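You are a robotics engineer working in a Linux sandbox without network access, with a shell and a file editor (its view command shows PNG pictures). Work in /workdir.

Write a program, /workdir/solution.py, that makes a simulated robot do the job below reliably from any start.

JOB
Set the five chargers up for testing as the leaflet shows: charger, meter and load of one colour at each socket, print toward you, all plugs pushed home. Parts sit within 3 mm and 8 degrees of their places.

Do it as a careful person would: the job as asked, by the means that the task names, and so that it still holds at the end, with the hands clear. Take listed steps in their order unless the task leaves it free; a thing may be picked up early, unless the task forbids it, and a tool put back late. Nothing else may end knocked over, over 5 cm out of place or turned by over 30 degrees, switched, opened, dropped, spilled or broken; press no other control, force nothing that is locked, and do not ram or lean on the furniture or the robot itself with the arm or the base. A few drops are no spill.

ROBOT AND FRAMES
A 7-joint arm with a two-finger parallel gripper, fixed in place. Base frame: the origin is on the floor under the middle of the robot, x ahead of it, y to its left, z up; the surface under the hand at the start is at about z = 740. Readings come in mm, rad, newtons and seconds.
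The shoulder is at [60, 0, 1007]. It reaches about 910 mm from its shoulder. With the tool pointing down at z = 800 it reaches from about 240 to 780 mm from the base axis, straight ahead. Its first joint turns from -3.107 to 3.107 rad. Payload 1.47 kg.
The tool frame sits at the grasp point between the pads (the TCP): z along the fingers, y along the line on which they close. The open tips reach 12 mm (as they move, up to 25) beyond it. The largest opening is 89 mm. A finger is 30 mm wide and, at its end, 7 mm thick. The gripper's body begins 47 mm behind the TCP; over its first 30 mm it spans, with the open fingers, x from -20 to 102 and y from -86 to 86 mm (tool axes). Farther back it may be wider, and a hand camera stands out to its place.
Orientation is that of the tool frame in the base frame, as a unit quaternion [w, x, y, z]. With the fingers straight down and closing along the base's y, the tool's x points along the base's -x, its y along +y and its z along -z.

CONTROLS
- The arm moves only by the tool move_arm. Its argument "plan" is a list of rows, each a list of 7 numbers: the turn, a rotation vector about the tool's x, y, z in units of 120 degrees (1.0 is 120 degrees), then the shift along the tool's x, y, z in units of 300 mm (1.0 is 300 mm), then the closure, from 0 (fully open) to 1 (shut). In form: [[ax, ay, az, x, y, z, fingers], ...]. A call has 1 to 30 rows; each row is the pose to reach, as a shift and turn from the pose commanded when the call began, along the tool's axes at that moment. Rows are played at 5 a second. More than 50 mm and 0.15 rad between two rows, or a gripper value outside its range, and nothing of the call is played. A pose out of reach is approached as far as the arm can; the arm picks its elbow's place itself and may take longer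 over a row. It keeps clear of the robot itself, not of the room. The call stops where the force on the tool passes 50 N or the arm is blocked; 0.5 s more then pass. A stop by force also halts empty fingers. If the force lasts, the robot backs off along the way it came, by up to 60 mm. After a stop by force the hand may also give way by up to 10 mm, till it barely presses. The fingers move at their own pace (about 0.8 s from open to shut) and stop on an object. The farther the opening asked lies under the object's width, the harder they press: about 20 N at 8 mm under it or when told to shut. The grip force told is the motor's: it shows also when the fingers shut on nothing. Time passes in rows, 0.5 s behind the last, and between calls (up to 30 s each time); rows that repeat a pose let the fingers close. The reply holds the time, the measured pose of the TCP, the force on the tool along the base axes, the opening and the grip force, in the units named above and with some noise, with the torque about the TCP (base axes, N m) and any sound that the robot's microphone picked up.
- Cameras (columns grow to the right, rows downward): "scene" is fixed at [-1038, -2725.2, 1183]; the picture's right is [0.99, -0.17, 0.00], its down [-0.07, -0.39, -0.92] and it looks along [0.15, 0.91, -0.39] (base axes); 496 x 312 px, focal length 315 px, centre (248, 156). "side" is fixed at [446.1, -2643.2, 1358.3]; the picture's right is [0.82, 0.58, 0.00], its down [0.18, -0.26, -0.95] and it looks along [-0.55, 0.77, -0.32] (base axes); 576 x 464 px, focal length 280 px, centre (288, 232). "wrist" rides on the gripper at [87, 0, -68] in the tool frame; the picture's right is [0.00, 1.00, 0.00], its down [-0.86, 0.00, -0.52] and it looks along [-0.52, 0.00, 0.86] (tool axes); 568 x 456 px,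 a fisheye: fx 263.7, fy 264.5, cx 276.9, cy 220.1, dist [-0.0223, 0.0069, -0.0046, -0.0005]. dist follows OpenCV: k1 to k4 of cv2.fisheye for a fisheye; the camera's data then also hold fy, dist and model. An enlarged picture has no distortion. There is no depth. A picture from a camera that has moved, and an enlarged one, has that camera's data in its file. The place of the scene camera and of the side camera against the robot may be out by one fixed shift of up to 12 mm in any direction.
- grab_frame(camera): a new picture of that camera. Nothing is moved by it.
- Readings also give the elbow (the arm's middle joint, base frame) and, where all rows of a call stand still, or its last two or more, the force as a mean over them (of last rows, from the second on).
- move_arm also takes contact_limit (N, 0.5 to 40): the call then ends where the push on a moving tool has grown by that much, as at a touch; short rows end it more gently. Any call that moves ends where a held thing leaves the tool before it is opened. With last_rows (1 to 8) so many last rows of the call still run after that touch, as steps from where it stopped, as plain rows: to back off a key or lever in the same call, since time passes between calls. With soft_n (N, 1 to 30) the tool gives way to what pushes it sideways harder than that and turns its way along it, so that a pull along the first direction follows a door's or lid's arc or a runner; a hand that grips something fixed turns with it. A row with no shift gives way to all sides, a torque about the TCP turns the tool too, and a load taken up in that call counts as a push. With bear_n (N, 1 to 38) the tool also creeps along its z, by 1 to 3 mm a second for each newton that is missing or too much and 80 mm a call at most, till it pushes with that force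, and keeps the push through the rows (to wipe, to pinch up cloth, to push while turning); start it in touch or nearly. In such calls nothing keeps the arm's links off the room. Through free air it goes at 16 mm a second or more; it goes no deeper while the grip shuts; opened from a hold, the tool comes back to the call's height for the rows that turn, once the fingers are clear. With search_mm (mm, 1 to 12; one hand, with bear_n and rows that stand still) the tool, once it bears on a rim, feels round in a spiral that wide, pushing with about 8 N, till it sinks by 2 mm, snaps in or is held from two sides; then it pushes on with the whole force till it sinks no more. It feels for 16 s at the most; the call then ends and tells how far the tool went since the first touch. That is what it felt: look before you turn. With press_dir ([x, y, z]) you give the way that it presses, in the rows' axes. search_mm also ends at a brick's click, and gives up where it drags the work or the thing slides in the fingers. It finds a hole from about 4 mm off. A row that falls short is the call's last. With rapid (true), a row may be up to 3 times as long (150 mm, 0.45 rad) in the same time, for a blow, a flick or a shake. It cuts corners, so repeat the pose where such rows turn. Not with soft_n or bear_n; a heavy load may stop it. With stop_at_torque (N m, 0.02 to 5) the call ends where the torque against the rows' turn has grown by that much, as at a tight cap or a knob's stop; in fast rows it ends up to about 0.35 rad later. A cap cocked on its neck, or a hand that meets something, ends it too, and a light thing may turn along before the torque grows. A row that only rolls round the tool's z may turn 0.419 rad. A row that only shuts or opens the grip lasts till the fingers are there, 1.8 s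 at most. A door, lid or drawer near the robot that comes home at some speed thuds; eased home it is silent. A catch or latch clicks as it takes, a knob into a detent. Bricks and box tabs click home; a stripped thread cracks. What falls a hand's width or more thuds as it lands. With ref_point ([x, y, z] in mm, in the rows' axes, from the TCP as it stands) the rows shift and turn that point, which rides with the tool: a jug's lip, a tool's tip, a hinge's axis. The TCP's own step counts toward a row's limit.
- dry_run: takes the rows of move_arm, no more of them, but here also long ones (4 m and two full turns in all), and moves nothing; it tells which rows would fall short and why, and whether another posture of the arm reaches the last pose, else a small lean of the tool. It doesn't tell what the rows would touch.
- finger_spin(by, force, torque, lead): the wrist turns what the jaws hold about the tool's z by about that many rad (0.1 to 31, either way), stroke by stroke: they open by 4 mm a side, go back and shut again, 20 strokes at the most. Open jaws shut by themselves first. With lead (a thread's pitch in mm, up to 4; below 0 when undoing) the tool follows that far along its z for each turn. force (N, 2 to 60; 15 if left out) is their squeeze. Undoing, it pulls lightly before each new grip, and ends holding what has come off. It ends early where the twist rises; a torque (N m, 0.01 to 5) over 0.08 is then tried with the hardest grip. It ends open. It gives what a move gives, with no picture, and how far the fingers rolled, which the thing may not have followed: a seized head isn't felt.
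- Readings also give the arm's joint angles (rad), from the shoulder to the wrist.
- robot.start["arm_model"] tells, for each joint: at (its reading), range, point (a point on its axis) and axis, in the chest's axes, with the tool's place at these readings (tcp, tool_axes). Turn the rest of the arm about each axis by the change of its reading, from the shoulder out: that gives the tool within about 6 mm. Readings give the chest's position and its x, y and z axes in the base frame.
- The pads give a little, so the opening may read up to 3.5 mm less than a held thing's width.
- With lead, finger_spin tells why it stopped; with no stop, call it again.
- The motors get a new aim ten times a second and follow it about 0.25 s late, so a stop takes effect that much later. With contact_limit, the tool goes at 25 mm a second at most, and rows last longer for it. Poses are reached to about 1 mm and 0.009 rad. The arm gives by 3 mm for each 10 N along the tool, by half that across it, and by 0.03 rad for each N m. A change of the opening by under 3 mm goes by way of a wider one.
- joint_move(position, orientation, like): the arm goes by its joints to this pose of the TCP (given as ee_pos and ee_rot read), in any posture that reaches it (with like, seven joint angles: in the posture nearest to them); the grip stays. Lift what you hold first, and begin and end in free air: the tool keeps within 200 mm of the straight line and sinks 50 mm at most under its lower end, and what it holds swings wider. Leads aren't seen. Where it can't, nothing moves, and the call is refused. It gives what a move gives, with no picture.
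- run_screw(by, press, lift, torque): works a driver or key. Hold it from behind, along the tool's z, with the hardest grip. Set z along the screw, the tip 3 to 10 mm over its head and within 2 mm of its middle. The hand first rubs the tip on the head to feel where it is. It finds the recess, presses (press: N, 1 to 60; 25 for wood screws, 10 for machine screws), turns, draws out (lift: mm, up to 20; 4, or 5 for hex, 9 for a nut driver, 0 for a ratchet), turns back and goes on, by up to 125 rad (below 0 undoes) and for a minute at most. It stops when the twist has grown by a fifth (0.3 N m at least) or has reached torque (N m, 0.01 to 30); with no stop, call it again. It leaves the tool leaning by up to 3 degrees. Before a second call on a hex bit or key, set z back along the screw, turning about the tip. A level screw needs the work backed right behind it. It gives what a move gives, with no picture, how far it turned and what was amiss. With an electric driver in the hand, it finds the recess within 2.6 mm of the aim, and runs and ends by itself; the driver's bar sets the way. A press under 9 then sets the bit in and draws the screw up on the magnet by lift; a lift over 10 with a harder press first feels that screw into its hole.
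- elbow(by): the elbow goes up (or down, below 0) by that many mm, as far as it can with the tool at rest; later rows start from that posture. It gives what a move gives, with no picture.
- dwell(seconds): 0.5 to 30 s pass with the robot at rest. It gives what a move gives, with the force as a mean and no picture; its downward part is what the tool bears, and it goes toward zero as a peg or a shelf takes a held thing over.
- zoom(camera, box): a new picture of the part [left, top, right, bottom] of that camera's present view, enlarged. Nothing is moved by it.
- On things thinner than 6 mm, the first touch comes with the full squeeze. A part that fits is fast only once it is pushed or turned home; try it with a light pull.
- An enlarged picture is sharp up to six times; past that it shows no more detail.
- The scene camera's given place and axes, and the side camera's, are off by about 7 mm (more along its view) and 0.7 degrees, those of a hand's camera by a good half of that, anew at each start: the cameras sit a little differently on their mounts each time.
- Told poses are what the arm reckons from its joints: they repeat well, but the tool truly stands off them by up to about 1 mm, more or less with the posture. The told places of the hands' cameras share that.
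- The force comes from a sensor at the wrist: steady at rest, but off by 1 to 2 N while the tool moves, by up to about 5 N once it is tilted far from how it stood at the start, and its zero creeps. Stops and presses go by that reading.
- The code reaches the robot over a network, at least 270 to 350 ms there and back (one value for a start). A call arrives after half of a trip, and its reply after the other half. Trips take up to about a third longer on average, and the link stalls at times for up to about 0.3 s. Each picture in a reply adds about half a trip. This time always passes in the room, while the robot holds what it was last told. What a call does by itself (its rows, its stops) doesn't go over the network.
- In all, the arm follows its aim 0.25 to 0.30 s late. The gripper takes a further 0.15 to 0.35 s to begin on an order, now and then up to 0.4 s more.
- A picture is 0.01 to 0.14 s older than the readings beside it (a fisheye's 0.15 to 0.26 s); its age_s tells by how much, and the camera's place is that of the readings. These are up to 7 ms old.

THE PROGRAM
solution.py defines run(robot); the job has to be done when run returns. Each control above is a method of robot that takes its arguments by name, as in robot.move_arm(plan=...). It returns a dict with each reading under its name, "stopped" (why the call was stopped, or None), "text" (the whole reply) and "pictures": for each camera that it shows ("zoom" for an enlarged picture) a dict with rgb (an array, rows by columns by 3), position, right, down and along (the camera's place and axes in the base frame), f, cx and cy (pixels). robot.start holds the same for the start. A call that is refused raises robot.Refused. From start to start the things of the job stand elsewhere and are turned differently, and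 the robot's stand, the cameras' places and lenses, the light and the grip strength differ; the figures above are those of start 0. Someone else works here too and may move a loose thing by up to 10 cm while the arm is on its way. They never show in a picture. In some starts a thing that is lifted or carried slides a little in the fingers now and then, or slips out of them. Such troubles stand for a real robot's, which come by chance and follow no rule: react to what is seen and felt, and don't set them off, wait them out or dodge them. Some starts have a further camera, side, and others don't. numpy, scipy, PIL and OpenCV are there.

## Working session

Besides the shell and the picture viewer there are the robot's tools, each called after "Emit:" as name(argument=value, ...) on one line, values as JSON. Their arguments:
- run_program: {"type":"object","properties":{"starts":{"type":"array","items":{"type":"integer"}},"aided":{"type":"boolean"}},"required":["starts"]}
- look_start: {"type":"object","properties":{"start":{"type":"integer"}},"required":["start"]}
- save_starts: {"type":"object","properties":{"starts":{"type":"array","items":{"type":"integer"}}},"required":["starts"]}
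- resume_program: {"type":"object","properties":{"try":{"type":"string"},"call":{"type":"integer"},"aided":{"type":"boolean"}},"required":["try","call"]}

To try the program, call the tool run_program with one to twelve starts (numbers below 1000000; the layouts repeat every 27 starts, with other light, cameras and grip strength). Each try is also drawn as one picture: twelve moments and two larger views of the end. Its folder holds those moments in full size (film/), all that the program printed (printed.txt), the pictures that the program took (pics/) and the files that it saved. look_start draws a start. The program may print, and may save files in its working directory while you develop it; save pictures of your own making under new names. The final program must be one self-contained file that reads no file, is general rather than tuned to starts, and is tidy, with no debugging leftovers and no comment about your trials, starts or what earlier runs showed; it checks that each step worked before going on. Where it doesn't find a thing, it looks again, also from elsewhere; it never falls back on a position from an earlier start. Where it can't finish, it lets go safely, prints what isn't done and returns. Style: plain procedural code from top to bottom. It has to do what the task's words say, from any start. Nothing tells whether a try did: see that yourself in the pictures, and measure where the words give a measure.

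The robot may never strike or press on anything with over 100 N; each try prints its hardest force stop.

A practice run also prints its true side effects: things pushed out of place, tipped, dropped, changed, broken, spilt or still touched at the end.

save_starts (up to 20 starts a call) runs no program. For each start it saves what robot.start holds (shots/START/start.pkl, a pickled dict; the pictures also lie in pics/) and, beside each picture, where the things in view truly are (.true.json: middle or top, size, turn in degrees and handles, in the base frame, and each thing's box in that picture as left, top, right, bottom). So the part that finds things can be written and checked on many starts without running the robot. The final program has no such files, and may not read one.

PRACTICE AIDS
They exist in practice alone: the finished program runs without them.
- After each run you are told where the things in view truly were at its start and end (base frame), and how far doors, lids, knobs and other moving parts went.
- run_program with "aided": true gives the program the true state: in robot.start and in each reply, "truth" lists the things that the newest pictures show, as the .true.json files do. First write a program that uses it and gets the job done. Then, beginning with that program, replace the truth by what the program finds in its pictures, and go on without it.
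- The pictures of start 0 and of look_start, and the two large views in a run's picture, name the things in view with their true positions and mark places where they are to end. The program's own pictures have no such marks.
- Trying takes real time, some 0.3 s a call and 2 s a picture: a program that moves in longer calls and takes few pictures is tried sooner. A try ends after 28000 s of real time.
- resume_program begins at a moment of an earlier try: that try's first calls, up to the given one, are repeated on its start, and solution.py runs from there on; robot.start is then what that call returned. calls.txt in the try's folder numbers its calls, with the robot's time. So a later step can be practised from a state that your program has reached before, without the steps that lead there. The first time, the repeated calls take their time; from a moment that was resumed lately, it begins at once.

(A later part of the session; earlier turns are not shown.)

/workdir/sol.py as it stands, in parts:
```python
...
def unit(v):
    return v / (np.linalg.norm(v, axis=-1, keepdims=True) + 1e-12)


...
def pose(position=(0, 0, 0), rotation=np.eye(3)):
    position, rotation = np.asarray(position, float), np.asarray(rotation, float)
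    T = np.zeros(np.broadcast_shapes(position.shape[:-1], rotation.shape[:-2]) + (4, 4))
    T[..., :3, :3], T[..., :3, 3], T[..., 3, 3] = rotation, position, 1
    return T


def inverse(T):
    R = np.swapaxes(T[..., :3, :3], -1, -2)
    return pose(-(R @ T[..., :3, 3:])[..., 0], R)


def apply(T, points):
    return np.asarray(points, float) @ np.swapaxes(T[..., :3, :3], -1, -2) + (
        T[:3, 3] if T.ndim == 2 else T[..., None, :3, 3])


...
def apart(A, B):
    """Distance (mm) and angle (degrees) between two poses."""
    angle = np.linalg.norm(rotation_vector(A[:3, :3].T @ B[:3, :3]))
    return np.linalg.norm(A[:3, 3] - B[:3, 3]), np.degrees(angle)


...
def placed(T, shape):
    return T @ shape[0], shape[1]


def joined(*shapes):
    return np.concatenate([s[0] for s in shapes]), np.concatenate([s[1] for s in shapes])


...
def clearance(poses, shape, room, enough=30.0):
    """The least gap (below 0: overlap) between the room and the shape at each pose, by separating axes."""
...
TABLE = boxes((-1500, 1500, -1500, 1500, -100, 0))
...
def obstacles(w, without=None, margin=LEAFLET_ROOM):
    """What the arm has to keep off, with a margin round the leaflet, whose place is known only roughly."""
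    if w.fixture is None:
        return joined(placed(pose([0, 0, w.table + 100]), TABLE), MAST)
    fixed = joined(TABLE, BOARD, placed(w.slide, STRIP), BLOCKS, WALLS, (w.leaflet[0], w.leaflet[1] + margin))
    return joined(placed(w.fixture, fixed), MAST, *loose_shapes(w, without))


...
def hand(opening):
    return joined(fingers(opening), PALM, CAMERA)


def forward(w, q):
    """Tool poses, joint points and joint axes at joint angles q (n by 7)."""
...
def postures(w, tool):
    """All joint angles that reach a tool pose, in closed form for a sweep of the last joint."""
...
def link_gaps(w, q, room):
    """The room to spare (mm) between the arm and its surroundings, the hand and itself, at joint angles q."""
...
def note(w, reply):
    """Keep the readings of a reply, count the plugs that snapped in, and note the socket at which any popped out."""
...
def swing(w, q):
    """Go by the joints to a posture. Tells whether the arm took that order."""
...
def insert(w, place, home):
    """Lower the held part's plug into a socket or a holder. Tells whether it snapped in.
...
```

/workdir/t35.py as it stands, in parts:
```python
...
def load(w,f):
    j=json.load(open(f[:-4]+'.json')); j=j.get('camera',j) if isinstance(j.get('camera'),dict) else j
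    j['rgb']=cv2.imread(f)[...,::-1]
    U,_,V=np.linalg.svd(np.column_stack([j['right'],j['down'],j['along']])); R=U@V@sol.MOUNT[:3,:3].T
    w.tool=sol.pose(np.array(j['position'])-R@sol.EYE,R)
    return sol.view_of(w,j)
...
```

```bash
cd /workdir; cat > t45.py <<'E'
import pickle,numpy as np,sol
from sol import *
np.set_printoptions(precision=2,suppress=True,linewidth=200)
w=pickle.load(open('runs/041_start154/w.pkl','rb'))
a=np.array([2.459,0.176,-1.154,2.566,2.279,-0.766,0.483]); b=np.array([0.71,-0.19,0.02,2.45,-0.22,0.94,-1.21])
q=np.linspace(a,b,21)
T=forward(w,q)[0]
room=joined(placed(pose([0,0,w.table]),TABLE))
for t,qq,g in zip(T,q,clearance(T,hand(88.8),room,300)): print(qq,t[:3,3],apply(inverse(w.fixture),t[:3,3]),round(g,1))
s=np.array([1.979,0.009,-0.946,2.642,1.574,-0.182,-0.129])
T=forward(w,s[None])[0]; print(T[0],apply(inverse(w.fixture),T[0,:3,3]),clearance(T,hand(88.8),room,300),w.table)
E
timeout 100 python3 t45.py; grep -n "106\b" -A3 runs/041_start154/calls.txt | head; sed -n 1,25p runs/041_start154/log.txt | cut -c1-200; cat src/d_cam.py src/f_find.py
```

```text
[ 2.46  0.18 -1.15  2.57  2.28 -0.77  0.48] [308.79 180.32 881.67] [-207.4   -76.04  141.13] 96.8
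[ 2.37  0.16 -1.1   2.56  2.15 -0.68  0.4 ] [329.2  206.78 877.14] [-174.27  -71.7   136.6 ] 92.9
[ 2.28  0.14 -1.04  2.55  2.03 -0.6   0.31] [345.68 233.98 873.75] [-143.39  -64.07  133.21] 90.1
[ 2.2   0.12 -0.98  2.55  1.9  -0.51  0.23] [358.22 261.2  871.65] [-115.3   -53.63  131.11] 88.5
[ 2.11  0.1  -0.92  2.54  1.78 -0.42  0.14] [366.89 287.7  870.87] [-90.45 -40.98 130.33] 88.2
[ 2.02  0.08 -0.86  2.54  1.65 -0.34  0.06] [371.92 312.74 871.4 ] [-69.22 -26.79 130.86] 89.2
[ 1.93  0.07 -0.8   2.53  1.53 -0.25 -0.02] [373.62 335.59 873.08] [-51.89 -11.81 132.54] 91.4
[ 1.85  0.05 -0.74  2.53  1.4  -0.17 -0.11] [372.42 355.58 875.69] [-38.63   3.21 135.15] 94.6
[ 1.76  0.03 -0.68  2.52  1.28 -0.08 -0.19] [368.83 372.14 878.88] [-29.49  17.47 138.34] 98.7
[ 1.67  0.01 -0.63  2.51  1.15  0.   -0.28] [363.44 384.76 882.29] [-24.4   30.22 141.75] 103.4
[ 1.58 -0.01 -0.57  2.51  1.03  0.09 -0.36] [356.9  393.06 885.52] [-23.17  40.71 144.98] 108.3
[ 1.5  -0.03 -0.51  2.5   0.9   0.17 -0.45] [349.91 396.74 888.21] [-25.52  48.25 147.67] 113.3
[ 1.41 -0.04 -0.45  2.5   0.78  0.26 -0.53] [343.18 395.65 890.09] [-31.06  52.23 149.55] 118.1
[ 1.32 -0.06 -0.39  2.49  0.65  0.34 -0.62] [337.4  389.7  891.04] [-39.36  52.1  150.5 ] 122.4
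[ 1.23 -0.08 -0.33  2.48  0.53  0.43 -0.7 ] [333.21 378.92 891.08] [-49.93  47.41 150.54] 126.1
[ 1.15 -0.1  -0.27  2.48  0.4   0.51 -0.79] [331.17 363.4  890.46] [-62.33  37.86 149.92] 129.3
[ 1.06 -0.12 -0.21  2.47  0.28  0.6  -0.87] [331.7  343.32 889.6 ] [-76.13  23.26 149.07] 132.2
[ 0.97 -0.14 -0.16  2.47  0.15  0.68 -0.96] [335.04 318.93 889.16] [-90.98   3.62 148.62] 133.3
[ 0.88 -0.15 -0.1   2.46  0.03  0.77 -1.04] [341.24 290.56 889.92] [-106.61  -20.85  149.38] 134.7
[ 0.8  -0.17 -0.04  2.46 -0.1   0.85 -1.13] [350.12 258.63 892.78] [-122.85  -49.74  152.24] 137.9
[ 0.71 -0.19  0.02  2.45 -0.22  0.94 -1.21] [361.27 223.69 898.7 ] [-139.62  -82.36  158.16] 143.3
[[  0.85  -0.34   0.4  364.96]
 [ -0.48  -0.82   0.3  275.66]
 [  0.22  -0.45  -0.86 833.96]
 [  0.     0.     0.     1.  ]] [-100.32  -48.14   93.42] [56.44] 740.5388818388548
68:68 106.2 s joint_move
69-69 107.6 s dwell
70-70 108.0 s zoom
71-71 113.4 s joint_move
--
106:106 179.2 s joint_move
107-107 181.1 s move_arm
108-108 182.5 s joint_move
109-109 186.0 s joint_move
--
calibration 0.1 10 [ 1.  -1.4  3.1] 740.2862703527738
leaflet 0.55 [158. -50.   0.] -0.03
found red charger 0.85 3 ([-65.0, 275.0, 50.0], 'z', [-0.01, 0.1, 0.99], 'print', [0.88, -0.47, 0.06])
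found blue charger 0.88 3 ([22.0, 359.0, 25.0], 'z', [0.66, -0.75, -0.0], 'print', [0.75, 0.66, 0.01])
found yellow charger 0.86 3 ([-196.0, 375.0, 19.0], 'z', [-0.41, -0.91, -0.01], 'print', [-0.0, -0.01, 1.0])
found green charger 0.89 3 ([-238.0, 206.0, 15.0], 'z', [-0.86, -0.49, -0.17], 'print', [0.2, 0.0, -0.98])
PRINT Setback: a move was stopped: the force on the tool passed its limit at 74 N (the readings are from after the stop); the commanded pose is now the measured one.
calibration 0.12 10 [ 1.2 -1.3  2.9] 740.5388818388548
leaflet 0.55 [158. -50.   0.] -0.03
nothing at [-121.  296.   21.] (np.float64(0.39818634950973053), 'red', 'meter')
found blue meter 0.96 3 ([-132.0, -63.0, 48.0], 'z', [0.53, 0.09, 0.85], 'print', [-0.85, -0.0, 0.53])
found red meter 0.92 3 ([-149.0, -130.0, 47.0], 'z', [-0.0, 0.0, 1.0], 'print', [-1.0, 0.01, -0.0])
found green meter 0.94 3 ([-150.0, 130.0, 46.0], 'z', [0.0, -0.0, 1.0], 'print', [-1.0, -0.01, 0.0])
found yellow meter 0.96 3 ([-150.0, 0.0, 46.0], 'z', [-0.0, -0.0, 1.0], 'print', [-1.0, 0.0, -0.0])
found red load 0.93 3 ([85.0, -370.0, 37.0], 'z', [-0.0, 0.0, 1.0], 'print', [-0.9, 0.43, -0.0])
found green load 0.94 3 ([-28.0, -429.0, 29.0], 'z', [-0.0, -0.0, 1.0], 'print', [0.81, -0.58, 0.0])
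found blue load 0.91 3 ([-111.0, -431.0, 29.0], 'z', [-0.0, 0.0, 1.0], 'print', [0.39, 0.92, -0.0])
found yellow load 0.9 3 ([-23.0, -268.0, 37.0], 'z', [-0.01, -0.0, 1.0], 'print', [-0.65, 0.76, -0.0])
found white charger 0.86 3 ([79.0, 345.0, 20.0], 'z', [-0.99, -0.16, -0.0], 'print', [-0.0, -0.01, 1.0])
found white meter 0.96 3 ([-150.0, 65.0, 46.0], 'z', [-0.0, -0.0, 1.0], 'print', [-1.0, -0.0, -0.0])
found white load 0.83 3 ([-91.0, -309.0, 37.0], 'z', [-0.0, 0.0, 1.0], 'print', [0.81, 0.59, 0.0])
515 red charger -> goal cost 0.0 36.0 50.0 [6, 0]
  second look 0.02 110 0.0 0.0 lead 4 ink 0.6
PRINT Setback: the red charger is not where it was.
  strip [0.6 0.1] 0.07 0.6

# ---------------------------------------------------------------- pictures

def view_of(w, picture):
    """A picture with the poses of the tool and of the camera, as it truly sits on its mount."""
    U, _, V = np.linalg.svd(np.column_stack([picture['right'], picture['down'], picture['along']]))
    tool = pose(w.tool[:3, 3], U @ V @ MOUNT[:3, :3].T)
    return SimpleNamespace(rgb=picture['rgb'].astype(np.float32), tool=tool, camera=tool @ w.mount,
                           opening=w.opening, dist=picture.get('dist'), joints=w.joints,
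                           f=np.array([picture['f'], picture.get('fy', picture['f'])]),
                           centre=np.array([picture['cx'], picture['cy']]) - 0.5)


def project(view, points):
    local = (points - view.camera[:3, 3]) @ view.camera[:3, :3]
    if view.dist is None:
        return view.centre + view.f * local[..., :2] / np.maximum(local[..., 2:], 1)
    radius = np.linalg.norm(local[..., :2], axis=-1, keepdims=True) + 1e-9
    angle = np.minimum(np.arctan2(radius, local[..., 2:]), 1.5)
    bent = angle * np.polyval([*view.dist[::-1], 1], angle ** 2)
    return view.centre + view.f * bent * local[..., :2] / radius


def sample(image, pixels):
    """Image values at pixel positions of any shape; zero outside the image."""
    flat = pixels.reshape(-1, 2).astype(np.float32)
    grid = np.vstack([flat, np.zeros((-len(flat) % 256, 2), np.float32)]).reshape(-1, 256, 2)
    values = cv2.remap(image, grid, None, cv2.INTER_LINEAR).reshape(-1, *image.shape[2:])
    return values[:len(flat)].reshape(*pixels.shape[:-1], *image.shape[2:])


def hand_in(view):
    return placed(view.tool, joined(fingers(view.opening), PALM))


def wide_view(w):
    w.wide = view_of(w, w.robot.grab_frame(camera='wrist')['pictures']['wrist'])
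    return w.wide


def close_view(w, point, radius):
    """An enlarged picture of what lies within a radius of a point."""
    lens = SimpleNamespace(**{**vars(w.wide), 'camera': w.tool @ w.mount})
    middle = project(lens, np.asarray(point, float))
    half = np.clip(w.wide.f[0] * np.arctan2(radius, np.linalg.norm(point - lens.camera[:3, 3])), 40, 150)
    middle = np.clip(middle, half, np.array(w.wide.rgb.shape[1::-1]) - half)
    box = [int(v) for v in (*(middle - half), *(middle + half))]
    return view_of(w, w.robot.zoom(camera='wrist', box=box)['pictures']['zoom'])


def looking_pose(point, distance, heading, slant, roll=0.0):
    """The tool pose whose camera looks at a point, slanted from straight down toward a heading (degrees)."""
    lean = np.degrees(np.arctan2(-GAZE[0], GAZE[2]))
    R = turn(Z, heading) @ turn(Y, -slant) @ turn(Z, roll) @ TOOL_DOWN @ turn(Y, lean)
    return pose(point - R @ (distance * GAZE + EYE), R)


def bearing(w, point):
    return np.degrees(np.arctan2(point[1] - w.shoulder[1], point[0] - w.shoulder[0]))


def heading_of(frame):
    return np.degrees(np.arctan2(frame[1, 0], frame[0, 0]))


def visit(w, point, distance, heading, slant, rolls=(0, 35, -35, 70, -70, 110, -110)):
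    """Bring the camera to rest where it sees a point along a direction. Tells whether that could be done."""
    room, options = obstacles(w), []
    for roll in rolls:
        tool = looking_pose(point, distance, heading, slant, roll)
        if clearance(tool, carried_shape(w), open_air(w))[0] > ELBOW_ROOM + 2:
            q = best_posture(w, tool, room)
            if q is not None:
                effort = np.abs(q - w.joints).max() + 0.3 * abs(q[2]) + 3 * max(q[3] - 2.6, 0) + abs(roll) / 200
                options.append((effort, len(options), q))
    if not any(travel(w, q) for _, _, q in sorted(options)[:2]):
        return False
    note(w, w.robot.dwell(seconds=0.5))
    return True


def map_of(view, frame, xs, ys, height):
    """The picture laid out on a level plane, rows along the frame's x and columns along its y."""
    grid = np.stack(np.broadcast_arrays(xs[:, None], ys[None], height), -1)
    return sample(view.rgb, project(view, apply(frame, grid)))


# ---------------------------------------------------------------- finding the strip

def brightness(rgb):
    return np.log(rgb.max(2) + 12)


def ring_response(tone, grain, sector=180.0):
    """How much a map looks like a socket's ring at each place; it has to stand free within a sector of its front."""
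    reach = int(28 / grain)
    x, y = grain * np.mgrid[-reach:reach + 1, -reach:reach + 1]
    front = np.degrees(np.arctan2(np.abs(y), -x)) <= sector

    def mean(middle, half, counts):
        kernel = counts * np.clip((half - np.abs(np.hypot(x, y) - middle)) / grain + 0.5, 0, 1).astype(np.float32)
        return cv2.filter2D(tone, -1, kernel / kernel.sum())

    ring = np.minimum(mean(RING_RADIUS, 1.2, front), mean(RING_RADIUS, 1.2, True))
    return ring - np.maximum(mean(RING_RADIUS - 5, 2, front), mean(RING_RADIUS + 5, 1.5, front))


def ring_row(responses, xs, ys, headings):
    """The pose in a map at which the five sockets' responses line up best, and how clearly they do."""
    responses = [np.sqrt(np.maximum(ndimage.maximum_filter(response, 3), 0)) for response in responses]
    best = (0, pose())
    for heading in headings:
        steps = np.rint(np.outer(-SOCKETS, turn(Z, heading)[:2, 1]) / (xs[1] - xs[0])).astype(int)
        total = sum(np.roll(response, step, (0, 1)) for response, step in zip(responses, steps))
        i, j = np.unravel_index(total.argmax(), total.shape)
        if total[i, j] > best[0]:
            best = (total[i, j], pose([xs[i], ys[j], 0], turn(Z, heading)))
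    return best[1], (best[0] / len(SOCKETS)) ** 2


def spot_strip(w, view):
    """The fixture's frame from one wide picture, and how clearly its five rings show."""
    grain = 1.5
    xs, ys = [view.camera[i, 3] + np.arange(-450, 450, grain) for i in (0, 1)]
    response = ring_response(brightness(map_of(view, pose(), xs, ys, w.table + STRIP_TOP)), grain)
    frame, clearness = ring_row([np.minimum(response, 0.4)] * len(SOCKETS), xs, ys, range(180))
    away = frame[:2, 0] @ frame[:2, 3] > 0
    return frame @ pose([0, 0, w.table], turn(Z, 0 if away else 180)), clearness


def ring_pixels(w, view, leeway):
    """The sockets that a view shows whole, as (index, pixel of the ring's middle)."""
    grain, found = 0.25, []
    span = np.arange(-28 - leeway, 28.01 + leeway, grain)
    for index, y in enumerate(SOCKETS):
        rim = apply(w.fixture, [0, y, STRIP_TOP] + turn(Z, np.arange(0, 360, 30.0)) @ X * (RING_RADIUS + 7))
        pixels = project(view, rim)
        if (pixels.min() < 0 or pixels.max() > len(view.rgb)
                or hidden(view.camera[:3, 3], rim, hand_in(view)).any()):
            continue
        margin = int(28 / grain)
        response = ring_response(brightness(map_of(view, w.fixture, span, span + y, STRIP_TOP)), grain)
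        response = response[margin:-margin, margin:-margin]
        if response.max() > 0.15:
            peak = np.array(ndimage.center_of_mass(np.maximum(response - 0.8 * response.max(), 0)))
            middle = [*(peak * grain - leeway + [0, y]), STRIP_TOP]
            found.append((index, project(view, apply(w.fixture, middle))))
    return found


def calibrate(w, sightings):
    """Fit the camera's seat on its mount and the fixture's frame to the rings seen from several sides."""
    first = w.fixture

    def unpack(p):
        return MOUNT @ nudge([*p[:3], *p[3:6] / 200]), first @ nudge([*p[6:9], 0, 0, p[9] / 200])

    def misfit(p):
        mount, fixture = unpack(p)
        errors = [p[:3] / 25, p[3:6] / 10]
        for view, rings in sightings:
            view.camera = view.tool @ mount
            for index, pixel in rings:
                middle = apply(fixture, [0, SOCKETS[index], STRIP_TOP])
                errors.append((project(view, middle) - pixel) / view.f * np.linalg.norm(middle - view.camera[:3, 3]))
        return np.concatenate(errors)

    fit = least_squares(misfit, np.zeros(10), loss='soft_l1', f_scale=0.5)
    w.mount, w.fixture = unpack(fit.x)
    w.table = w.fixture[2, 3]
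    return np.sqrt(np.mean(misfit(fit.x)[6:] ** 2))


def find_strip(w):
    """Find the strip from high up, then measure it and the camera from close by. Returns the close pictures."""
    ahead = bearing(w, w.tool[:3, 3])
    for offset in (0, -30, 30, -60, 60, -90, 90):
        w.fixture = None
        spot = w.shoulder * [1, 1, 0] + turn(Z, ahead + offset) @ [500, 0, w.table + STRIP_TOP]
        if not visit(w, spot, 380, ahead + offset, 15):
            continue
        frame, clearness = spot_strip(w, wide_view(w))
        if clearness < 0.15:
            continue
        if visit(w, apply(frame, STRIP_TOP * Z), 350, heading_of(frame) + offset / 4, 15):
            frame = spot_strip(w, wide_view(w))[0]
        w.fixture, sightings = frame, []
        for y, side, slant, distance in ((0, 0, 22, 230), (90, 15, 45, 300), (60, 80, 42, 210), (0, 90, 3, 200),
                                         (0, 150, 25, 200), (0, -150, 20, 320), (0, -90, 3, 300),
                                         (-60, -80, 42, 300), (-90, -15, 45, 210), (0, -25, 8, 220)):
            spot = apply(w.fixture, [0, y, STRIP_TOP])
            if visit(w, spot, distance, heading_of(frame) + side, slant):
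                view = close_view(w, spot, 125)
                sightings.append((view, ring_pixels(w, view, 16)))
        if sum(len(rings) > 1 for _, rings in sightings) >= 5:
            calibrate(w, sightings)
            sightings = [(view, ring_pixels(w, view, 3)) for view, _ in sightings]
            error = calibrate(w, sightings)
            log('calibration', round(error, 2), len(sightings), (inverse(MOUNT) @ w.mount)[:3, 3].round(1), w.table)
            if error < 1.0 and len({index for _, rings in sightings for index, _ in rings}) == len(SOCKETS):
                return sightings
    raise Trouble('the strip was not found')

# ---------------------------------------------------------------- taking stock

WHOLE_BOARD = [(-50, y) for y in (360, 120, -120, -360)]
SURROUNDS = [(-170, 480), (60, 480), (-170, 200), (60, 0), (-170, -200), (60, -480), (-170, -480)]


def survey(w, middles, sides=(-70, 70)):
    """Wide pictures of the table around some points of the fixture's frame."""
    views = []
    for (x, y), side in itertools.product(middles, sides):
        point = apply(w.fixture, [x, y, 20])
        if any(visit(w, point, 310, bearing(w, point) + side * share, slant)
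               for share, slant in ((1, 24), (0.5, 32), (0.3, 44))):
            views.append(wide_view(w))
    return views


def unobstructed(view, shapes=()):
    """Which pixels of a wide view show the scene, and neither the hand nor one of the shapes."""
    rows, columns = np.indices(view.rgb.shape[:2])
    mask = np.hypot(columns - view.centre[0], rows - view.centre[1]) < 0.98 * view.f[0]
    for shape in shapes:
        mask &= ~covered(view, shape, 2)
    return (mask & ~covered(view, hand_in(view), 8)).astype(np.float32)


def over_table(w, view):
    """Which pixels of a wide view have the table behind them."""
    top = cv2.morphologyEx((view.maps['table'] > 0.5).astype(np.uint8), cv2.MORPH_OPEN, np.ones((5, 5)))
    board = covered(view, placed(w.fixture, BOARD), 3)
    labels = ndimage.label(top | board)[0]
    outline = np.argwhere(np.isin(labels, labels[board]))[:, ::-1].astype(np.int32)
    return cv2.fillConvexPoly(np.zeros_like(top), cv2.convexHull(outline), 1) if len(outline) else top


def board_grey(w, views):
    points = apply(w.fixture, list(itertools.product(range(-200, 100, 10), range(-380, 380, 10), [BOARD_TOP])))
    tones = []
    for view in views:
        pixels = project(view, points)
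        tones.append(sample(view.rgb, pixels)[sample(unobstructed(view, [placed(w.fixture, STRIP)]), pixels) > 0.99])
    return np.median(np.concatenate(tones), 0)


def socket_colours(w, sightings):
    """Each colour's place along the strip, from the rings round the sockets."""
    fits = np.zeros((len(SOCKETS), len(COLOURS)))
    circle = turn(Z, np.arange(0, 360, 10.0)) @ X * RING_RADIUS
    for view, rings in sightings:
        for index, _ in rings:
            tones = sample(view.rgb, project(view, apply(w.fixture, circle + [0, SOCKETS[index], STRIP_TOP])))
            maps = colour_maps(w, tones[None])
            fits[index] += [maps[colour].mean() for colour in COLOURS]
    return {COLOURS[c]: SOCKETS[s] for s, c in zip(*linear_sum_assignment(-fits))}


def strip_seen(w, view, frame, leeway, grain):
    """The strip's frame within a leeway (mm) of another, from its coloured rings, and how clearly they show."""
    xs, ys = [np.arange(-reach - leeway, reach + leeway, grain) for reach in (30, 160)]
    maps = colour_maps(w, map_of(view, frame, xs, ys, STRIP_TOP))
    responses = [ring_response(maps[colour], grain, 48) for colour in sorted(COLOURS, key=w.sockets.get)[::-1]]
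    shift, clearness = ring_row(responses, xs, ys, np.linspace(-0.25, 0.25, 61) * leeway)
    return frame @ shift, clearness


def find_leaflet(w, views):
    """The leaflet's boxes, from where its foot hides the table behind the board."""
    grain, best = 4.0, (0.0, None)
    xs, ys = np.arange(90, 260, grain), np.arange(-520, 520, grain)
    tables = [colour_maps(w, view.rgb)['table'] * unobstructed(view) for view in views]
    for angle in range(-20, 21, 2):
        frame = pose(rotation=turn(Z, angle))
        points = apply(frame, np.stack(np.broadcast_arrays(xs[:, None], ys, 0), -1).reshape(-1, 3))
        pixels = [project(view, apply(w.fixture, points)) for view in views]
        bare = np.max([sample(table, at) for table, at in zip(tables, pixels)], 0)
        bare = np.maximum(bare, point_gaps(points, BOARD)[:, 0] < 8).reshape(len(xs), len(ys))
        inside, around = [ndimage.uniform_filter(bare, size) * np.prod(size) for size in ((9, 105), (15, 113))]
        score = (around - inside) / (15 * 113 - 9 * 105) - inside / (9 * 105)
        i, j = np.unravel_index(score.argmax(), score.shape)
        if score[i, j] > best[0]:
            best = (score[i, j], frame @ pose([xs[i] - 18, ys[j], 0]))
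    log('leaflet', round(float(best[0]), 2), best[1][:3, 3].round(), best[1][1, 0].round(2))
    return leaflet_shape(best[1], 210) if best[0] > 0.25 else w.leaflet


def likeliest_place(w, views, colours, dismissed):
    """The point at which the wide views agree best on one of the colours, apart from what is known; or None."""
    axes = np.arange(-320, 260, 4.0), np.arange(-620, 620, 4.0), np.arange(6, 84, 8.0)
    if not hasattr(views[0], 'voxels'):
        points = apply(w.fixture, np.stack(np.meshgrid(*axes, indexing='ij'), -1).reshape(-1, 3))
        for view in views:
            view.voxels, view.maps = project(view, points).astype(np.float32), colour_maps(w, view.rgb)
            view.trust = ramp(-np.linalg.norm(points - view.camera[:3, 3], axis=1), -560, -380).astype(np.float32)
            view.maps['white'] *= cv2.erode(over_table(w, view), np.ones((5, 5)))
    known = [*loose_shapes(w), placed(w.fixture, (w.leaflet[0], w.leaflet[1] + [0, LEAFLET_ROOM, LEAFLET_ROOM]))]
    weights = np.array([view.trust * sample(unobstructed(view, known), view.voxels) for view in views])
    fixed, best = placed(w.fixture, joined(placed(w.slide, STRIP), w.leaflet)), (0.05, None)
    for colour in colours:
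        votes = weights * [sample(cv2.dilate(view.maps[colour], np.ones((3, 3))), view.voxels) for view in views]
        votes = (votes.sum(0) - 0.8 * votes.max(0)) / np.maximum(weights.sum(0) - 0.4, 1)
        votes = ndimage.gaussian_filter(ramp(votes, 0.2, 1).reshape([len(a) for a in axes]), (1.5, 1.5, 0.7))
        cells = np.nonzero(votes > 0.02)
        points, votes = apply(w.fixture, np.column_stack([a[c] for a, c in zip(axes, cells)])), votes[cells]
        votes *= point_gaps(points, fixed).min(1) > 9
        for place in dismissed:
            votes *= np.linalg.norm(points - place, axis=1) > 32
        if len(votes) and votes.max() > best[0]:
            near = np.linalg.norm(points - points[votes.argmax()], axis=1) < 26
            best = (votes.max(), np.average(points[near], 0, votes[near] ** 2))
    return best[1]


def look_around(w, point, views, count):
    """Add close pictures of a place from directions that are far apart and little hidden."""
    room, ahead = scenery(w), bearing(w, point)
    probes = point + 9 * SIGNS
    probes = probes[point_gaps(probes, room).min(1) > 0]
    options = [(ahead + side, slant) for side in range(-180, 180, 30) for slant in (15, 42)]

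    def merit(option):
        eye = (looking_pose(point, 220, *option) @ MOUNT)[:3, 3]
        spread = [np.linalg.norm(unit(eye - point) - unit(view.camera[:3, 3] - point)) for view in views]
        blocked = hidden(eye, probes, room).mean() if len(probes) else 0
        return min(spread + [0.9]) - blocked + option[1] / 200 - abs(option[0] - ahead) / 700

    while len(views) < count and options:
        option = max(options, key=merit)
        options.remove(option)
        if any(visit(w, point, distance, *option) for distance in (220, 290)):
            views.append(close_view(w, point, 62))


def middle_of(part, T=None):
    return apply(part.pose if T is None else T, [0, 0, KINDS[part.kind].height / 2])


def turned_to_print(w, views, part, T):
    """The pose with the print on its -y face, after further looks at the faces if need be; or None."""
    sureness = print_side(w, views, part, T)
    for slant, side, face in itertools.product((52, 38), (0, 30, -30), (1, -1)):
        if abs(sureness) > 0.85:
            break
        heading = np.degrees(np.arctan2(face * T[1, 1], face * T[0, 1])) + side
        if face * T[2, 1] < 0.3 and visit(w, middle_of(part, T), 220, heading, slant):
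            sureness += print_side(w, [close_view(w, middle_of(part, T), 50)], part, T)
    if abs(sureness) < 0.3:
        return None
    return T if sureness > 0 else T @ half_turn(KINDS[part.kind], Z)


def identify(w, point, views):
    """The missing part that the views show at a point, as (fit, part, pose); or None."""
    probes = point + np.concatenate([4 * SIGNS, 10 * SIGNS, 10 * SIGNS - 12 * Z])
    maps = colour_maps(w, np.array([sample(view.rgb, project(view, probes)) for view in views]))
    seen, best = {colour: maps[colour].mean() / (3 if colour == 'white' else 1) for colour in COLOURS}, None
    for part in sorted(missing_parts(w), key=lambda part: -seen[part.colour]):
        if seen[part.colour] > 0.2 * max(seen.values()) and (best is None or best[0] < 0.7):
            T, fit = recognise(w, views, part, point)
            twin = w.parts.get((part.kind, paint_colour(w, views, part, T)))
            if twin and twin.pose is None and (best is None or fit > best[0]):
                best = (fit, twin, T)
    return best


def missing_parts(w):
    return [part for part in w.parts.values() if part.pose is None]


def examine(w, point, centred=False):
    """Look closely at a place and note the missing part that is there. Tells whether there was one."""
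    views = []
    for count, enough in ((3, 0.68), (5, 0.6)):
        look_around(w, point, views, count)
        found = identify(w, point, views) if len(views) > 1 else None
        if found and found[0] > enough:
            fit, part, T = found
            if not centred and np.linalg.norm(middle_of(part, T) - point) > 25:
                log('recentred', name(part), round(np.linalg.norm(middle_of(part, T) - point)))
                return examine(w, middle_of(part, T), True)
            part.pose = turned_to_print(w, views, part, T)
            log('found', part.colour, part.kind, round(fit, 2), len(views), describe(w, part))
            return part.pose is not None
    log('nothing at', apply(inverse(w.fixture), point).round(), found and (found[0], found[1].colour, found[1].kind))
    return False


def describe(w, part):
    if part.pose is None:
        return None
    T = inverse(w.fixture) @ part.pose
    return middle_of(part, T).round().tolist(), 'z', T[:3, 2].round(2).tolist(), 'print', (-T[:3, 1]).round(2).tolist()


def take_stock(w, views):
    """Find the missing parts that some wide views show."""
    dismissed = []
    while views and missing_parts(w) and len(dismissed) < 4 + 2 * w.stalls:
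        colours = {part.colour for part in missing_parts(w)}
        point = likeliest_place(w, views, sorted(colours - {'white'}), dismissed)
        if point is None and any(part.colour == 'white' or part.kind == 'load' for part in missing_parts(w)):
            point = likeliest_place(w, views, ['white'], dismissed)
        if point is None:
            return
        if not examine(w, point):
            dismissed.append(point)
```

```bash
cd /workdir; cat > t46.py <<'E'
import re,glob,numpy as np,ast,pickle
np.set_printoptions(precision=2,suppress=True,linewidth=200)
rows=[]
for d in sorted(glob.glob('runs/03[1-9]_*')+glob.glob('runs/04*_*')):
    try: L=open(d+'/trace.txt').read().split('\n')
    except: continue
    prev=None; pt=None; pz=None
    for l in L:
        m=re.match(r"(\d+) ([\d.]+) joint_move \{'like': (\[.*?\])\} (\[.*?\]) (\[.*?\]) (\[.*?\]) (\[.*?\]) ([\d.]+) ?(.*)",l)
        if m:
            t=float(m[2]); like,pos,rot,q=[np.array(ast.literal_eval(m[i])) for i in (3,4,5,6)]
            if prev is not None: rows.append((d,int(m[1]),prev,like,q,t-pt,m[9],pz,pos[2],'ok'))
            prev=q; pt=t; pz=pos[2]
        elif 'REFUSED joint_move' in l:
            like=np.array(ast.literal_eval(re.search(r"'like': (\[.*?\])",l)[1]))
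            if prev is not None: rows.append((d,-1,prev,like,like,0,l[-100:],pz,0,'ref'))
        elif re.match(r"\d+ [\d.]+ dwell",l): pt=float(l.split()[1])
        elif re.match(r"\d+ [\d.]+ move_arm",l): prev=None
pickle.dump(rows,open('jm3.pkl','wb'))
print(len(rows))
ok=[r for r in rows if r[9]=='ok']
dev=np.array([np.abs(r[3]-r[4]).max() for r in ok])
print([(x,(dev>x).sum()) for x in (0.1,0.2,0.3,0.5,1.0)])
cross=lambda r: r[2][5]*r[3][5]<0
print('cross',sum(map(cross,rows)),'refused cross',sum(cross(r) for r in rows if r[9]=='ref'),'refused all',sum(r[9]=='ref' for r in rows))
for r,dv in zip(ok,dev):
    d=np.abs(r[3]-r[4]); 
    if max(d[[1,3,5]].max(),abs((r[3]-r[4])[[0,2]].sum()))>0.25 or 'force' in r[6]: print(r[0][5:],r[1],r[2],r[3],r[4],round(r[5],1),r[6][:30])
E
timeout 200 python3 t46.py
```

```text
8676
[(0.1, np.int64(531)), (0.2, np.int64(121)), (0.3, np.int64(38)), (0.5, np.int64(5)), (1.0, np.int64(1))]
cross 327 refused cross 17 refused all 72
039_start148 875 [ 0.69 -0.28 -0.78  2.19  0.39  0.21  1.51] [ 1.6  -0.06 -1.59  2.22  0.47 -0.77  0.25] [ 1.87 -0.84 -1.32  2.08  0.63 -1.18 -0.69] 3.7  
041_start154 106 [ 2.46  0.18 -1.15  2.57  2.28 -0.77  0.48] [ 0.71 -0.19  0.02  2.45 -0.22  0.94 -1.21] [ 1.98  0.01 -0.95  2.64  1.57 -0.18 -0.13] 3.0 the force on the tool passed i
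```

```bash
cd /workdir; cat > t47.py <<'E'
import pickle,numpy as np,sol
from sol import *
np.set_printoptions(precision=2,suppress=True,linewidth=200)
w=pickle.load(open('runs/041_start154/w.pkl','rb'))
a=np.array([2.459,0.176,-1.154,2.566,2.279,-0.766,0.483]); b=np.array([0.71,-0.19,0.02,2.45,-0.22,0.94,-1.21])
s=np.array([1.979,0.009,-0.946,2.642,1.574,-0.182,-0.129])
Tb=forward(w,b[None])[0][0]
for f in np.arange(0.15,0.8,0.04):
    E=a+(s-a)/f; T=forward(w,E[None])[0][0]; print(round(f,2),E,np.round(apart(T,Tb)))
P=postures(w,Tb)
d=unit(s-a); c=unit(P-a)@d
for i in np.argsort(-c)[:5]: 
    q=np.linspace(a,P[i],30); T=forward(w,q)[0]
    print(P[i],c[i].round(3),T[:,2,3].min().round(), np.abs(q-s).max(1).min().round(2))
print('b',unit(b-a)@d)
print(w.arm['range'])
q=np.linspace(a,b,21); print(link_gaps(w,q,obstacles(w)))
rows=pickle.load(open('jm3.pkl','rb'))
ok=[r for r in rows if r[9]=='ok']
ch=np.array([np.abs(r[4]-r[2]).max() for r in ok]); dt=np.array([r[5] for r in ok])
for lo in np.arange(0,5,0.4):
    m=(ch>lo)&(ch<=lo+0.4)
    if m.sum(): print(round(lo,1),m.sum(),np.percentile(dt[m],[5,25,50,75,95]))
E
timeout 200 python3 t47.py; grep -rn "REFUSED joint_move" runs/04[01]*/trace.txt | cut -d'}' -f2 | sort | uniq -c | sort -rn | head
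```

```text
0.15 [-0.74 -0.94  0.23  3.07 -2.42  3.13 -3.6 ] [556. 149.]
0.19 [-0.07 -0.7  -0.06  2.97 -1.43  2.31 -2.74] [590. 111.]
0.23 [ 0.37 -0.55 -0.25  2.9  -0.79  1.77 -2.18] [430.  71.]
0.27 [ 0.68 -0.44 -0.38  2.85 -0.33  1.4  -1.78] [291.  43.]
0.31 [ 0.91 -0.36 -0.48  2.81  0.    1.12 -1.49] [202.  33.]
0.35 [ 1.09 -0.3  -0.56  2.78  0.26  0.9  -1.27] [154.  42.]
0.39 [ 1.23 -0.25 -0.62  2.76  0.47  0.73 -1.09] [131.  55.]
0.43 [ 1.34 -0.21 -0.67  2.74  0.64  0.59 -0.94] [121.  68.]
0.47 [ 1.44 -0.18 -0.71  2.73  0.78  0.48 -0.82] [117.  79.]
0.51 [ 1.52 -0.15 -0.75  2.72  0.9   0.38 -0.72] [115.  89.]
0.55 [ 1.59 -0.13 -0.78  2.7   1.    0.3  -0.63] [113.  98.]
0.59 [ 1.65 -0.11 -0.8   2.69  1.08  0.22 -0.55] [111. 105.]
0.63 [ 1.7  -0.09 -0.82  2.69  1.16  0.16 -0.49] [109. 112.]
0.67 [ 1.74 -0.07 -0.84  2.68  1.23  0.11 -0.43] [106. 118.]
0.71 [ 1.78 -0.06 -0.86  2.67  1.29  0.06 -0.38] [104. 123.]
0.75 [ 1.82 -0.05 -0.88  2.67  1.34  0.01 -0.33] [101. 128.]
0.79 [ 1.85 -0.04 -0.89  2.66  1.39 -0.03 -0.29] [ 98. 132.]
[ 0.93 -0.19 -0.19  2.45 -0.27  0.95 -1.17] 0.986 873.0 0.11
[ 1.13 -0.2  -0.39  2.44 -0.32  0.96 -1.13] 0.985 876.0 0.11
[ 0.71 -0.19  0.02  2.45 -0.22  0.94 -1.21] 0.981 871.0 0.14
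[ 1.31 -0.22 -0.57  2.44 -0.36  0.97 -1.09] 0.98 877.0 0.12
[ 0.5  -0.2   0.23  2.45 -0.17  0.93 -1.25] 0.973 868.0 0.17
b 0.9813293804210133
[[-3.05  3.05]
 [-2.02  2.06]
 [-3.05  3.05]
 [-0.05  3.16]
 [-3.05  3.05]
 [-1.66  3.11]
 [-3.05  3.05]]
[-2.28  5.46 12.43 18.57 23.85 28.21 31.63 34.7  37.97 41.12 43.8  45.65 46.43 47.24 48.6  50.63 53.42 57.03 61.47 66.71 72.68]
0.0 2512 [1.2  1.2  1.3  2.   2.54]
0.4 1434 [1.5 1.7 2.  2.6 3.9]
0.8 1508 [2.  2.4 2.9 3.1 4.4]
1.2 1138 [2.5 3.  3.3 3.6 5.9]
1.6 530 [2.9 3.5 3.8 4.  6.1]
2.0 546 [3.4  3.8  4.25 5.7  6.9 ]
2.4 334 [3.8  4.1  4.6  5.1  7.03]
2.8 258 [4.3  4.9  5.1  5.3  6.13]
3.2 167 [4.7  5.3  5.5  5.7  6.91]
3.6 62 [5.3  5.93 6.1  6.38 8.89]
4.0 50 [5.69 6.2  6.3  6.57 6.86]
4.4 26 [6.12 6.7  6.9  7.07 7.2 ]
4.8 20 [6.5  6.6  6.7  6.98 7.4 ]
     31  it found no way there; nothing moved
```

```bash
cd /workdir; cat > t48.py <<'E'
import pickle,numpy as np,sol
from sol import *
np.set_printoptions(precision=2,suppress=True,linewidth=220)
rows=pickle.load(open('jm3.pkl','rb'))
W={}
out=[]
for r in rows:
    if r[0] not in W:
        try:
            w=pickle.load(open(r[0]+'/w.pkl','rb')); W[r[0]]=w
        except Exception as e: W[r[0]]=None
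    w=W[r[0]]
    if w is None: continue
    q=np.linspace(r[2],r[4],25); p=forward(w,q)[0][:,:3,3]
    d=p[-1]-p[0]; s=np.clip((p-p[0])@d/(d@d+1e-9),0,1)
    seg=np.linalg.norm(p-p[0]-s[:,None]*d,axis=1).max()
    same=np.linalg.norm(p-np.linspace(p[0],p[-1],25),axis=1).max()
    inf=np.linalg.norm(np.cross(p-p[0],unit(d)),axis=1).max()
    sink=min(p[0,2],p[-1,2])-p[:,2].min()
    far=joined(placed(pose([0,0,-2000]),TABLE))
    lg=link_gaps(w,q,far).min()
    out.append((r[9]=='ref',seg,same,inf,sink,lg,np.abs(r[4]-r[2]).max(),r[5],np.abs(r[3]-r[4]).max(),r[2][5]*r[3][5]<0))
    if r[1]==106 and '154' in r[0]: print('THE ONE',np.array(out[-1]))
out=np.array(out,float); pickle.dump(out,open('jm4.pkl','wb'))
print('refused: seg same inf sink lg change')
print(out[out[:,0]==1][:,[1,2,3,4,5,6,9]].round(1))
ok=out[out[:,0]==0]
for c,n in ((1,'seg'),(2,'same'),(3,'inf')):
    print(n,[(x,int((ok[:,c]>x).sum())) for x in (120,150,170,180,190,200,220,250)])
E
timeout 500 python3 t48.py
```

```text
THE ONE [ 0.   14.23 19.09 14.23  0.   -2.28  0.7   3.    1.79  1.  ]
refused: seg same inf sink lg change
[[181.2 244.8 116.7  32.9  47.    4.2   0. ]
 [161.  218.6 160.    0.    3.1   2.8   1. ]
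 [ 32.9  94.5  32.9  14.3  56.    5.4   0. ]
 [ 44.3  54.6  44.3   0.   34.2   4.4   1. ]
 [  6.6   7.3   6.6   0.   53.6   4.2   0. ]
 [103.2 107.9 103.2   0.   35.8   1.6   1. ]
 [ 40.   40.1  40.    0.   90.7   0.6   0. ]
 [ 71.   97.8  71.    4.7  92.6   2.6   0. ]
 [  8.3  17.9   8.3   0.   51.6   4.1   0. ]
 [ 65.2  68.7  65.2   0.   47.3   5.2   0. ]
 [ 45.7  67.2  45.7   0.   47.7   3.8   0. ]
 [ 20.4  20.7  20.4  11.   47.3   4.8   0. ]
 [137.9 147.4 137.9   2.4  36.2   2.5   1. ]
 [ 86.8 107.3  86.8   0.   32.    1.6   1. ]
 [ 38.4  62.7  38.4   0.   -1.    1.3   1. ]
 [ 49.3  79.4  49.3  38.6  59.2   1.5   0. ]
 [ 38.9  39.7  38.9   0.   52.7   4.5   0. ]
 [ 38.1  38.9  38.1   0.   52.7   4.5   0. ]
 [ 52.5  55.1  52.5  37.4  53.4   2.2   0. ]
 [144.3 162.2 144.3   0.   42.9   4.9   0. ]
 [ 14.6  21.4  14.6   0.   45.9   4.5   0. ]
 [210.9 246.4 117.2   2.4   0.3   2.9   1. ]
 [ 90.   91.2  90.    0.   29.    1.6   1. ]
 [ 17.9  27.8  17.9   0.   28.7   0.7   1. ]
 [112.5 145.5 112.5   0.   40.2   2.9   0. ]
 [  1.7   1.7   1.7   0.   80.    0.2   0. ]
 [  9.    9.3   9.    0.1  84.6   4.2   0. ]
 [ 54.8  85.2  45.4   0.   64.4   3.5   0. ]
 [ 61.5  86.2  61.5   0.   41.9   3.6   0. ]
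 [ 30.5  47.8  30.5  11.5  48.3   4.    0. ]
 [ 88.7 112.9  88.7   0.   38.3   1.9   0. ]
 [205.1 235.6 123.4   0.    1.4   3.4   1. ]
 [  3.8   3.8   3.8   0.   95.7   0.5   0. ]
 [ 63.7  81.7  63.7   0.  -25.5   1.3   0. ]
 [ 10.1  12.1  10.1   0.   28.5   0.5   0. ]
 [ 69.4  76.8  69.4   0.   21.9   1.1   1. ]
 [  8.5   9.4   8.5   0.   32.1   0.4   1. ]
 [ 59.4  89.4  59.4   0.   53.1   3.1   0. ]
 [101.  143.9 101.    0.   43.8   3.9   0. ]
 [  1.8   6.6   1.8   0.   47.3   4.7   0. ]
 [  9.8  10.3   9.8   0.   41.    2.9   0. ]
 [  2.2   3.4   2.2   0.   78.8   3.4   0. ]
 [122.1 145.3 122.1   0.   38.    3.    0. ]
 [ 60.7  63.5  60.7   0.   45.1   3.5   0. ]
 [ 35.2  63.7  35.2   0.   -2.5   1.3   1. ]
 [  5.    7.9   5.    0.   20.9   0.4   0. ]
 [ 31.7  44.6  31.7   2.1  55.7   1.6   0. ]
 [ 59.3  62.2  59.3  43.8  53.7   2.2   0. ]
 [  9.2  11.1   9.2   0.   61.2   0.4   0. ]
 [145.  161.9 145.    0.   42.9   4.9   0. ]
 [ 19.9  29.6  19.9   0.   43.7   4.6   0. ]
 [ 48.2  48.8  48.2   0.   57.8   3.7   0. ]
 [114.  114.  114.    0.   11.2   1.4   1. ]
 [ 62.7  64.   62.7   3.9  79.8   4.7   0. ]
 [ 61.6  86.5  61.6   0.   61.    3.1   0. ]
 [ 51.8  52.9  51.8  19.2  58.5   1.4   0. ]
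 [162.6 219.6 161.7   0.    3.    2.8   1. ]
 [157.3 170.7 154.1   0.    3.8   2.3   1. ]
 [115.6 117.1 115.6   0.   18.2   3.5   1. ]
 [  6.7   7.5   6.7   0.   53.8   4.2   0. ]
 [ 71.7  89.7  71.7   0.   48.4   4.9   0. ]
 [ 20.8  34.4  19.7   0.   52.3   4.1   0. ]
 [126.3 129.5 126.3   0.   64.2   3.3   0. ]
 [  4.1   8.3   4.1   0.   64.2   0.4   0. ]
 [ 48.   87.6  48.    0.   64.2   1.7   0. ]
 [  9.1  10.    9.1   0.   64.2   0.4   0. ]
 [ 93.5  94.9  93.5  10.2  50.2   2.6   0. ]
 [ 41.3  58.6  41.3   0.   47.5   3.7   0. ]
 [113.8 119.5 113.8   4.1  50.1   5.2   0. ]
 [ 15.6  17.6  15.6   0.   43.8   4.8   0. ]
 [ 77.2  86.4  77.2   0.   50.9   4.7   0. ]
 [ 97.  120.5  97.    0.   56.    3.5   0. ]]
seg [(120, 274), (150, 164), (170, 72), (180, 50), (190, 24), (200, 13), (220, 0), (250, 0)]
same [(120, 326), (150, 219), (170, 160), (180, 138), (190, 110), (200, 87), (220, 35), (250, 10)]
inf [(120, 211), (150, 62), (170, 0), (180, 0), (190, 0), (200, 0), (220, 0), (250, 0)]
```

```bash
cd /workdir; cat > t49.py <<'E'
import pickle,numpy as np
np.set_printoptions(precision=2,suppress=True,linewidth=220)
o=pickle.load(open('jm4.pkl','rb')); ok=o[o[:,0]==0]
ex=ok[:,7]-(1.2+1.15*ok[:,6])
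def show(n,m): print(n,m.sum(),np.percentile(ex[m],[0,5,25,50,75,95]) if m.sum() else '')
big=ok[:,6]>1.0
show('all big',big)
for lo,hi in ((0,100),(100,150),(150,170),(170,180),(180,190),(190,200),(200,250)): show(f'seg {lo}',big&(ok[:,1]>lo)&(ok[:,1]<=hi))
for lo,hi in ((150,180),(180,200),(200,220),(220,300)): show(f'same {lo}',big&(ok[:,2]>lo)&(ok[:,2]<=hi))
for lo,hi in ((-50,0),(0,10),(10,20),(20,40),(40,200)): show(f'lg {lo}',big&(ok[:,5]>lo)&(ok[:,5]<=hi))
show('cross',big&(ok[:,9]==1)); show('nocross',big&(ok[:,9]==0))
E
timeout 500 python3 t49.py; grep -n "^106 \|^105 " runs/041_start154/calls.txt; cat src/z_main.py
```

```text
all big 3921 [-0.43 -0.24  0.24  0.5   0.7   2.87]
seg 0 3556 [-0.43 -0.25  0.21  0.49  0.66  2.68]
seg 100 201 [-0.31 -0.21  0.19  1.57  2.46  3.65]
seg 150 92 [-0.36 -0.19  0.33  0.55  1.69  3.34]
seg 170 22 [0.23 0.3  0.43 0.68 0.91 1.27]
seg 180 26 [0.33 0.37 0.61 0.91 3.36 5.25]
seg 190 11 [0.41 0.43 0.56 0.82 0.97 1.97]
seg 200 13 [0.37 0.39 0.44 0.6  0.82 1.11]
same 150 81 [-0.28 -0.18  0.08  0.58  2.06  4.01]
same 180 51 [-0.3  -0.08  0.36  0.56  0.82  1.86]
same 200 52 [-0.36 -0.11  0.44  0.67  1.12  3.6 ]
same 220 35 [-0.08  0.26  0.51  0.85  3.04  5.43]
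lg -50 60 [-0.28 -0.19  0.23  0.67  2.21  4.1 ]
lg 0 157 [-0.31 -0.22 -0.03  0.55  0.99  3.04]
lg 10 23 [-0.07 -0.02  0.58  0.95  3.35  5.31]
lg 20 58 [-0.25 -0.17  0.45  0.57  2.26  4.15]
lg 40 3623 [-0.43 -0.25  0.23  0.49  0.68  2.73]
cross 262 [-0.31 -0.2   0.34  0.6   1.73  4.1 ]
nocross 3659 [-0.43 -0.25  0.23  0.49  0.68  2.74]
105:105 176.6 s zoom
106:106 179.2 s joint_move


# ---------------------------------------------------------------- the job

def new_world(robot):
    start = robot.start
    w = SimpleNamespace(robot=robot, arm={key: np.array(value) for key, value in start['arm_model'].items()},
                        chest=np.array(start['chest position']), mount=MOUNT, table=740.0, fixture=None,
                        slide=pose(), sockets=None, closure=0.0, held=None, grip=None, width=None, retreat=None,
                        plan=None, stalls=0, setbacks=0, idle_force=np.zeros(3), snaps=0,
                        popped=dict.fromkeys(COLOURS, 0), inspections=dict.fromkeys((5, 10, 15), 0),
                        leaflet=leaflet_shape(pose([117, 0, 0]), 368), dice=np.random.default_rng(0))
    w.parts = {(kind, colour): SimpleNamespace(kind=kind, colour=colour, pose=None, last_seen=None, done=False,
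                                               moves=0, failures=0) for kind in KINDS for colour in COLOURS}
    w.shoulder = w.chest + w.arm['point'][0]
    note(w, start)
    w.wide = view_of(w, start['pictures']['wrist'])
    return w


def search_all_over(w):
    """Look for the missing parts from new directions: over the board first, then over the table round it."""
    for middles in (WHOLE_BOARD, SURROUNDS[:3], SURROUNDS[3:]):
        if missing_parts(w):
            set_opening(w, FULL_OPENING)
            take_stock(w, survey(w, middles, w.dice.uniform(-25, 25) + np.array([-100, 0, 100])))


def find_lost(w):
    """Look for the parts that have got lost: round where they were last, then all over."""
    lost = [part for part in missing_parts(w) if part.last_seen is not None]
    for part in lost:
        point, part.last_seen = part.last_seen, None
        if part.pose is None:
            set_opening(w, FULL_OPENING)
            take_stock(w, survey(w, [apply(inverse(w.fixture), point)[:2]], (-100, 0, 100)))
        if part.pose is None:
            examine(w, point)
    if any(part.pose is None for part in lost):
        search_all_over(w)


def get_bearings(w):
    """Find the strip, the leaflet and the parts."""
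    sightings = find_strip(w)
    views = survey(w, WHOLE_BOARD)
    if len(views) < 3:
        raise Trouble('the board could not be looked over')
    w.grey = board_grey(w, views)
    w.sockets, w.leaflet = socket_colours(w, sightings), find_leaflet(w, views)
    take_stock(w, views)
    search_all_over(w)


def step(w):
    """Do the next thing that the job needs. Tells whether there is more to do."""
    if w.held:
        below = [part for part in stack_of(w, w.held.colour) if part.done]
        if w.setbacks >= PATIENCE:
            set_down(w)
        else:
            w.plan = carry(w, w.plan)
            if w.setbacks and below and w.plan.sort == 'goal':
                second_look(w, below[-1])
            put(w, w.plan)
        return True
    w.plan, w.setbacks = None, 0
    find_lost(w)
    due = [part for part in w.parts.values() if is_due(w, part)]
    ready = [part for part in due if part.pose is not None and part.failures < 10]
    seated = [part for part in ready if is_seated(w, part)]
    if seated:
        w.plan = SimpleNamespace(part=seated[0])
        press_home(w, seated[0])
        return True
    loose = [colour for colour in COLOURS if w.popped[colour] and w.parts['meter', colour].failures < 10]
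    if loose:
        fasten(w, loose[0])
        return True
    done = sum(part.done for part in w.parts.values())
    if w.inspections.get(done, PATIENCE) < PATIENCE:
        w.inspections[done] += 1
        if inspect(w, 1.5 if w.inspections[done] == 1 else 2.8):
            del w.inspections[done]
        return True
    if not due:
        return False
    w.plan = plan = next_move(w, ready)
    if w.plan:
        log(round(w.reply['t']), name(plan.part), '->', plan.sort, 'cost %.1f' % plan.cost, plan.family.width, plan.family.opening,
            [round(np.degrees(np.arccos(np.clip(-(T @ plan.grasp)[2, 2], -1, 1)))) for T in (plan.part.pose, plan.place)])
        take(w, w.plan)
        return True
    w.stalls += 1
    log('stalled', [name(part) for part in ready])
    for part in ready:
        lose(w, part)
    if not ready:
        search_all_over(w)
    return w.stalls < 4


def stand_clear(w):
    travel(w, drawn_in(w, w.joints))


def recover(w):
    """After a step that failed, note it and get the hand into free air."""
    w.setbacks += 1
    if w.plan:
        w.plan.part.failures += 1
    if w.held and w.opening < w.width - 4:
        lose(w, w.held)
        w.held = None
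    target, w.retreat = raised(w.tool, 30) if w.retreat is None else w.retreat, None
    play(w, straight(w.tool, target))


def attempt(w, action):
    """Run an action; where it fails, tell why, recover and return None."""
    try:
        return action(w) or False
    except (Trouble, w.robot.Refused) as trouble:
        print(f'Setback: {trouble}.')
        recover(w)
        return None


def run(robot):
    w = new_world(robot)
    if any(attempt(w, get_bearings) is not None for _ in range(3)):
        for _ in range(250):
            more = attempt(w, step)
            if more is None:
                attempt(w, follow_strip)
            elif not more:
                break
    if w.held:
        attempt(w, set_down)
    attempt(w, stand_clear)
    undone = [name(part) for part in w.parts.values() if not part.done or w.popped[part.colour]]
    print(f"Not done: {', '.join(undone)}." if undone else 'All five stacks are set up.')
```

```bash
cd /workdir; cat > solution.py <<'E'
import sys; sys.path.insert(0,'/workdir')
import pickle,numpy as np
def run(robot):
    import sol
    w=pickle.load(open('/workdir/runs/041_start154/w.pkl','rb'))
    w.robot=robot; w.held=None
    sol.note(w,robot.dwell(seconds=0.5)); print(w.joints,w.reply['t'])
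    b=np.array([0.71,-0.19,0.02,2.45,-0.22,0.94,-1.21])
    try: print(sol.swing(w,b))
    except Exception as e: print(e)
    print(w.reply['text'])
E
```

```text
(no output)
```

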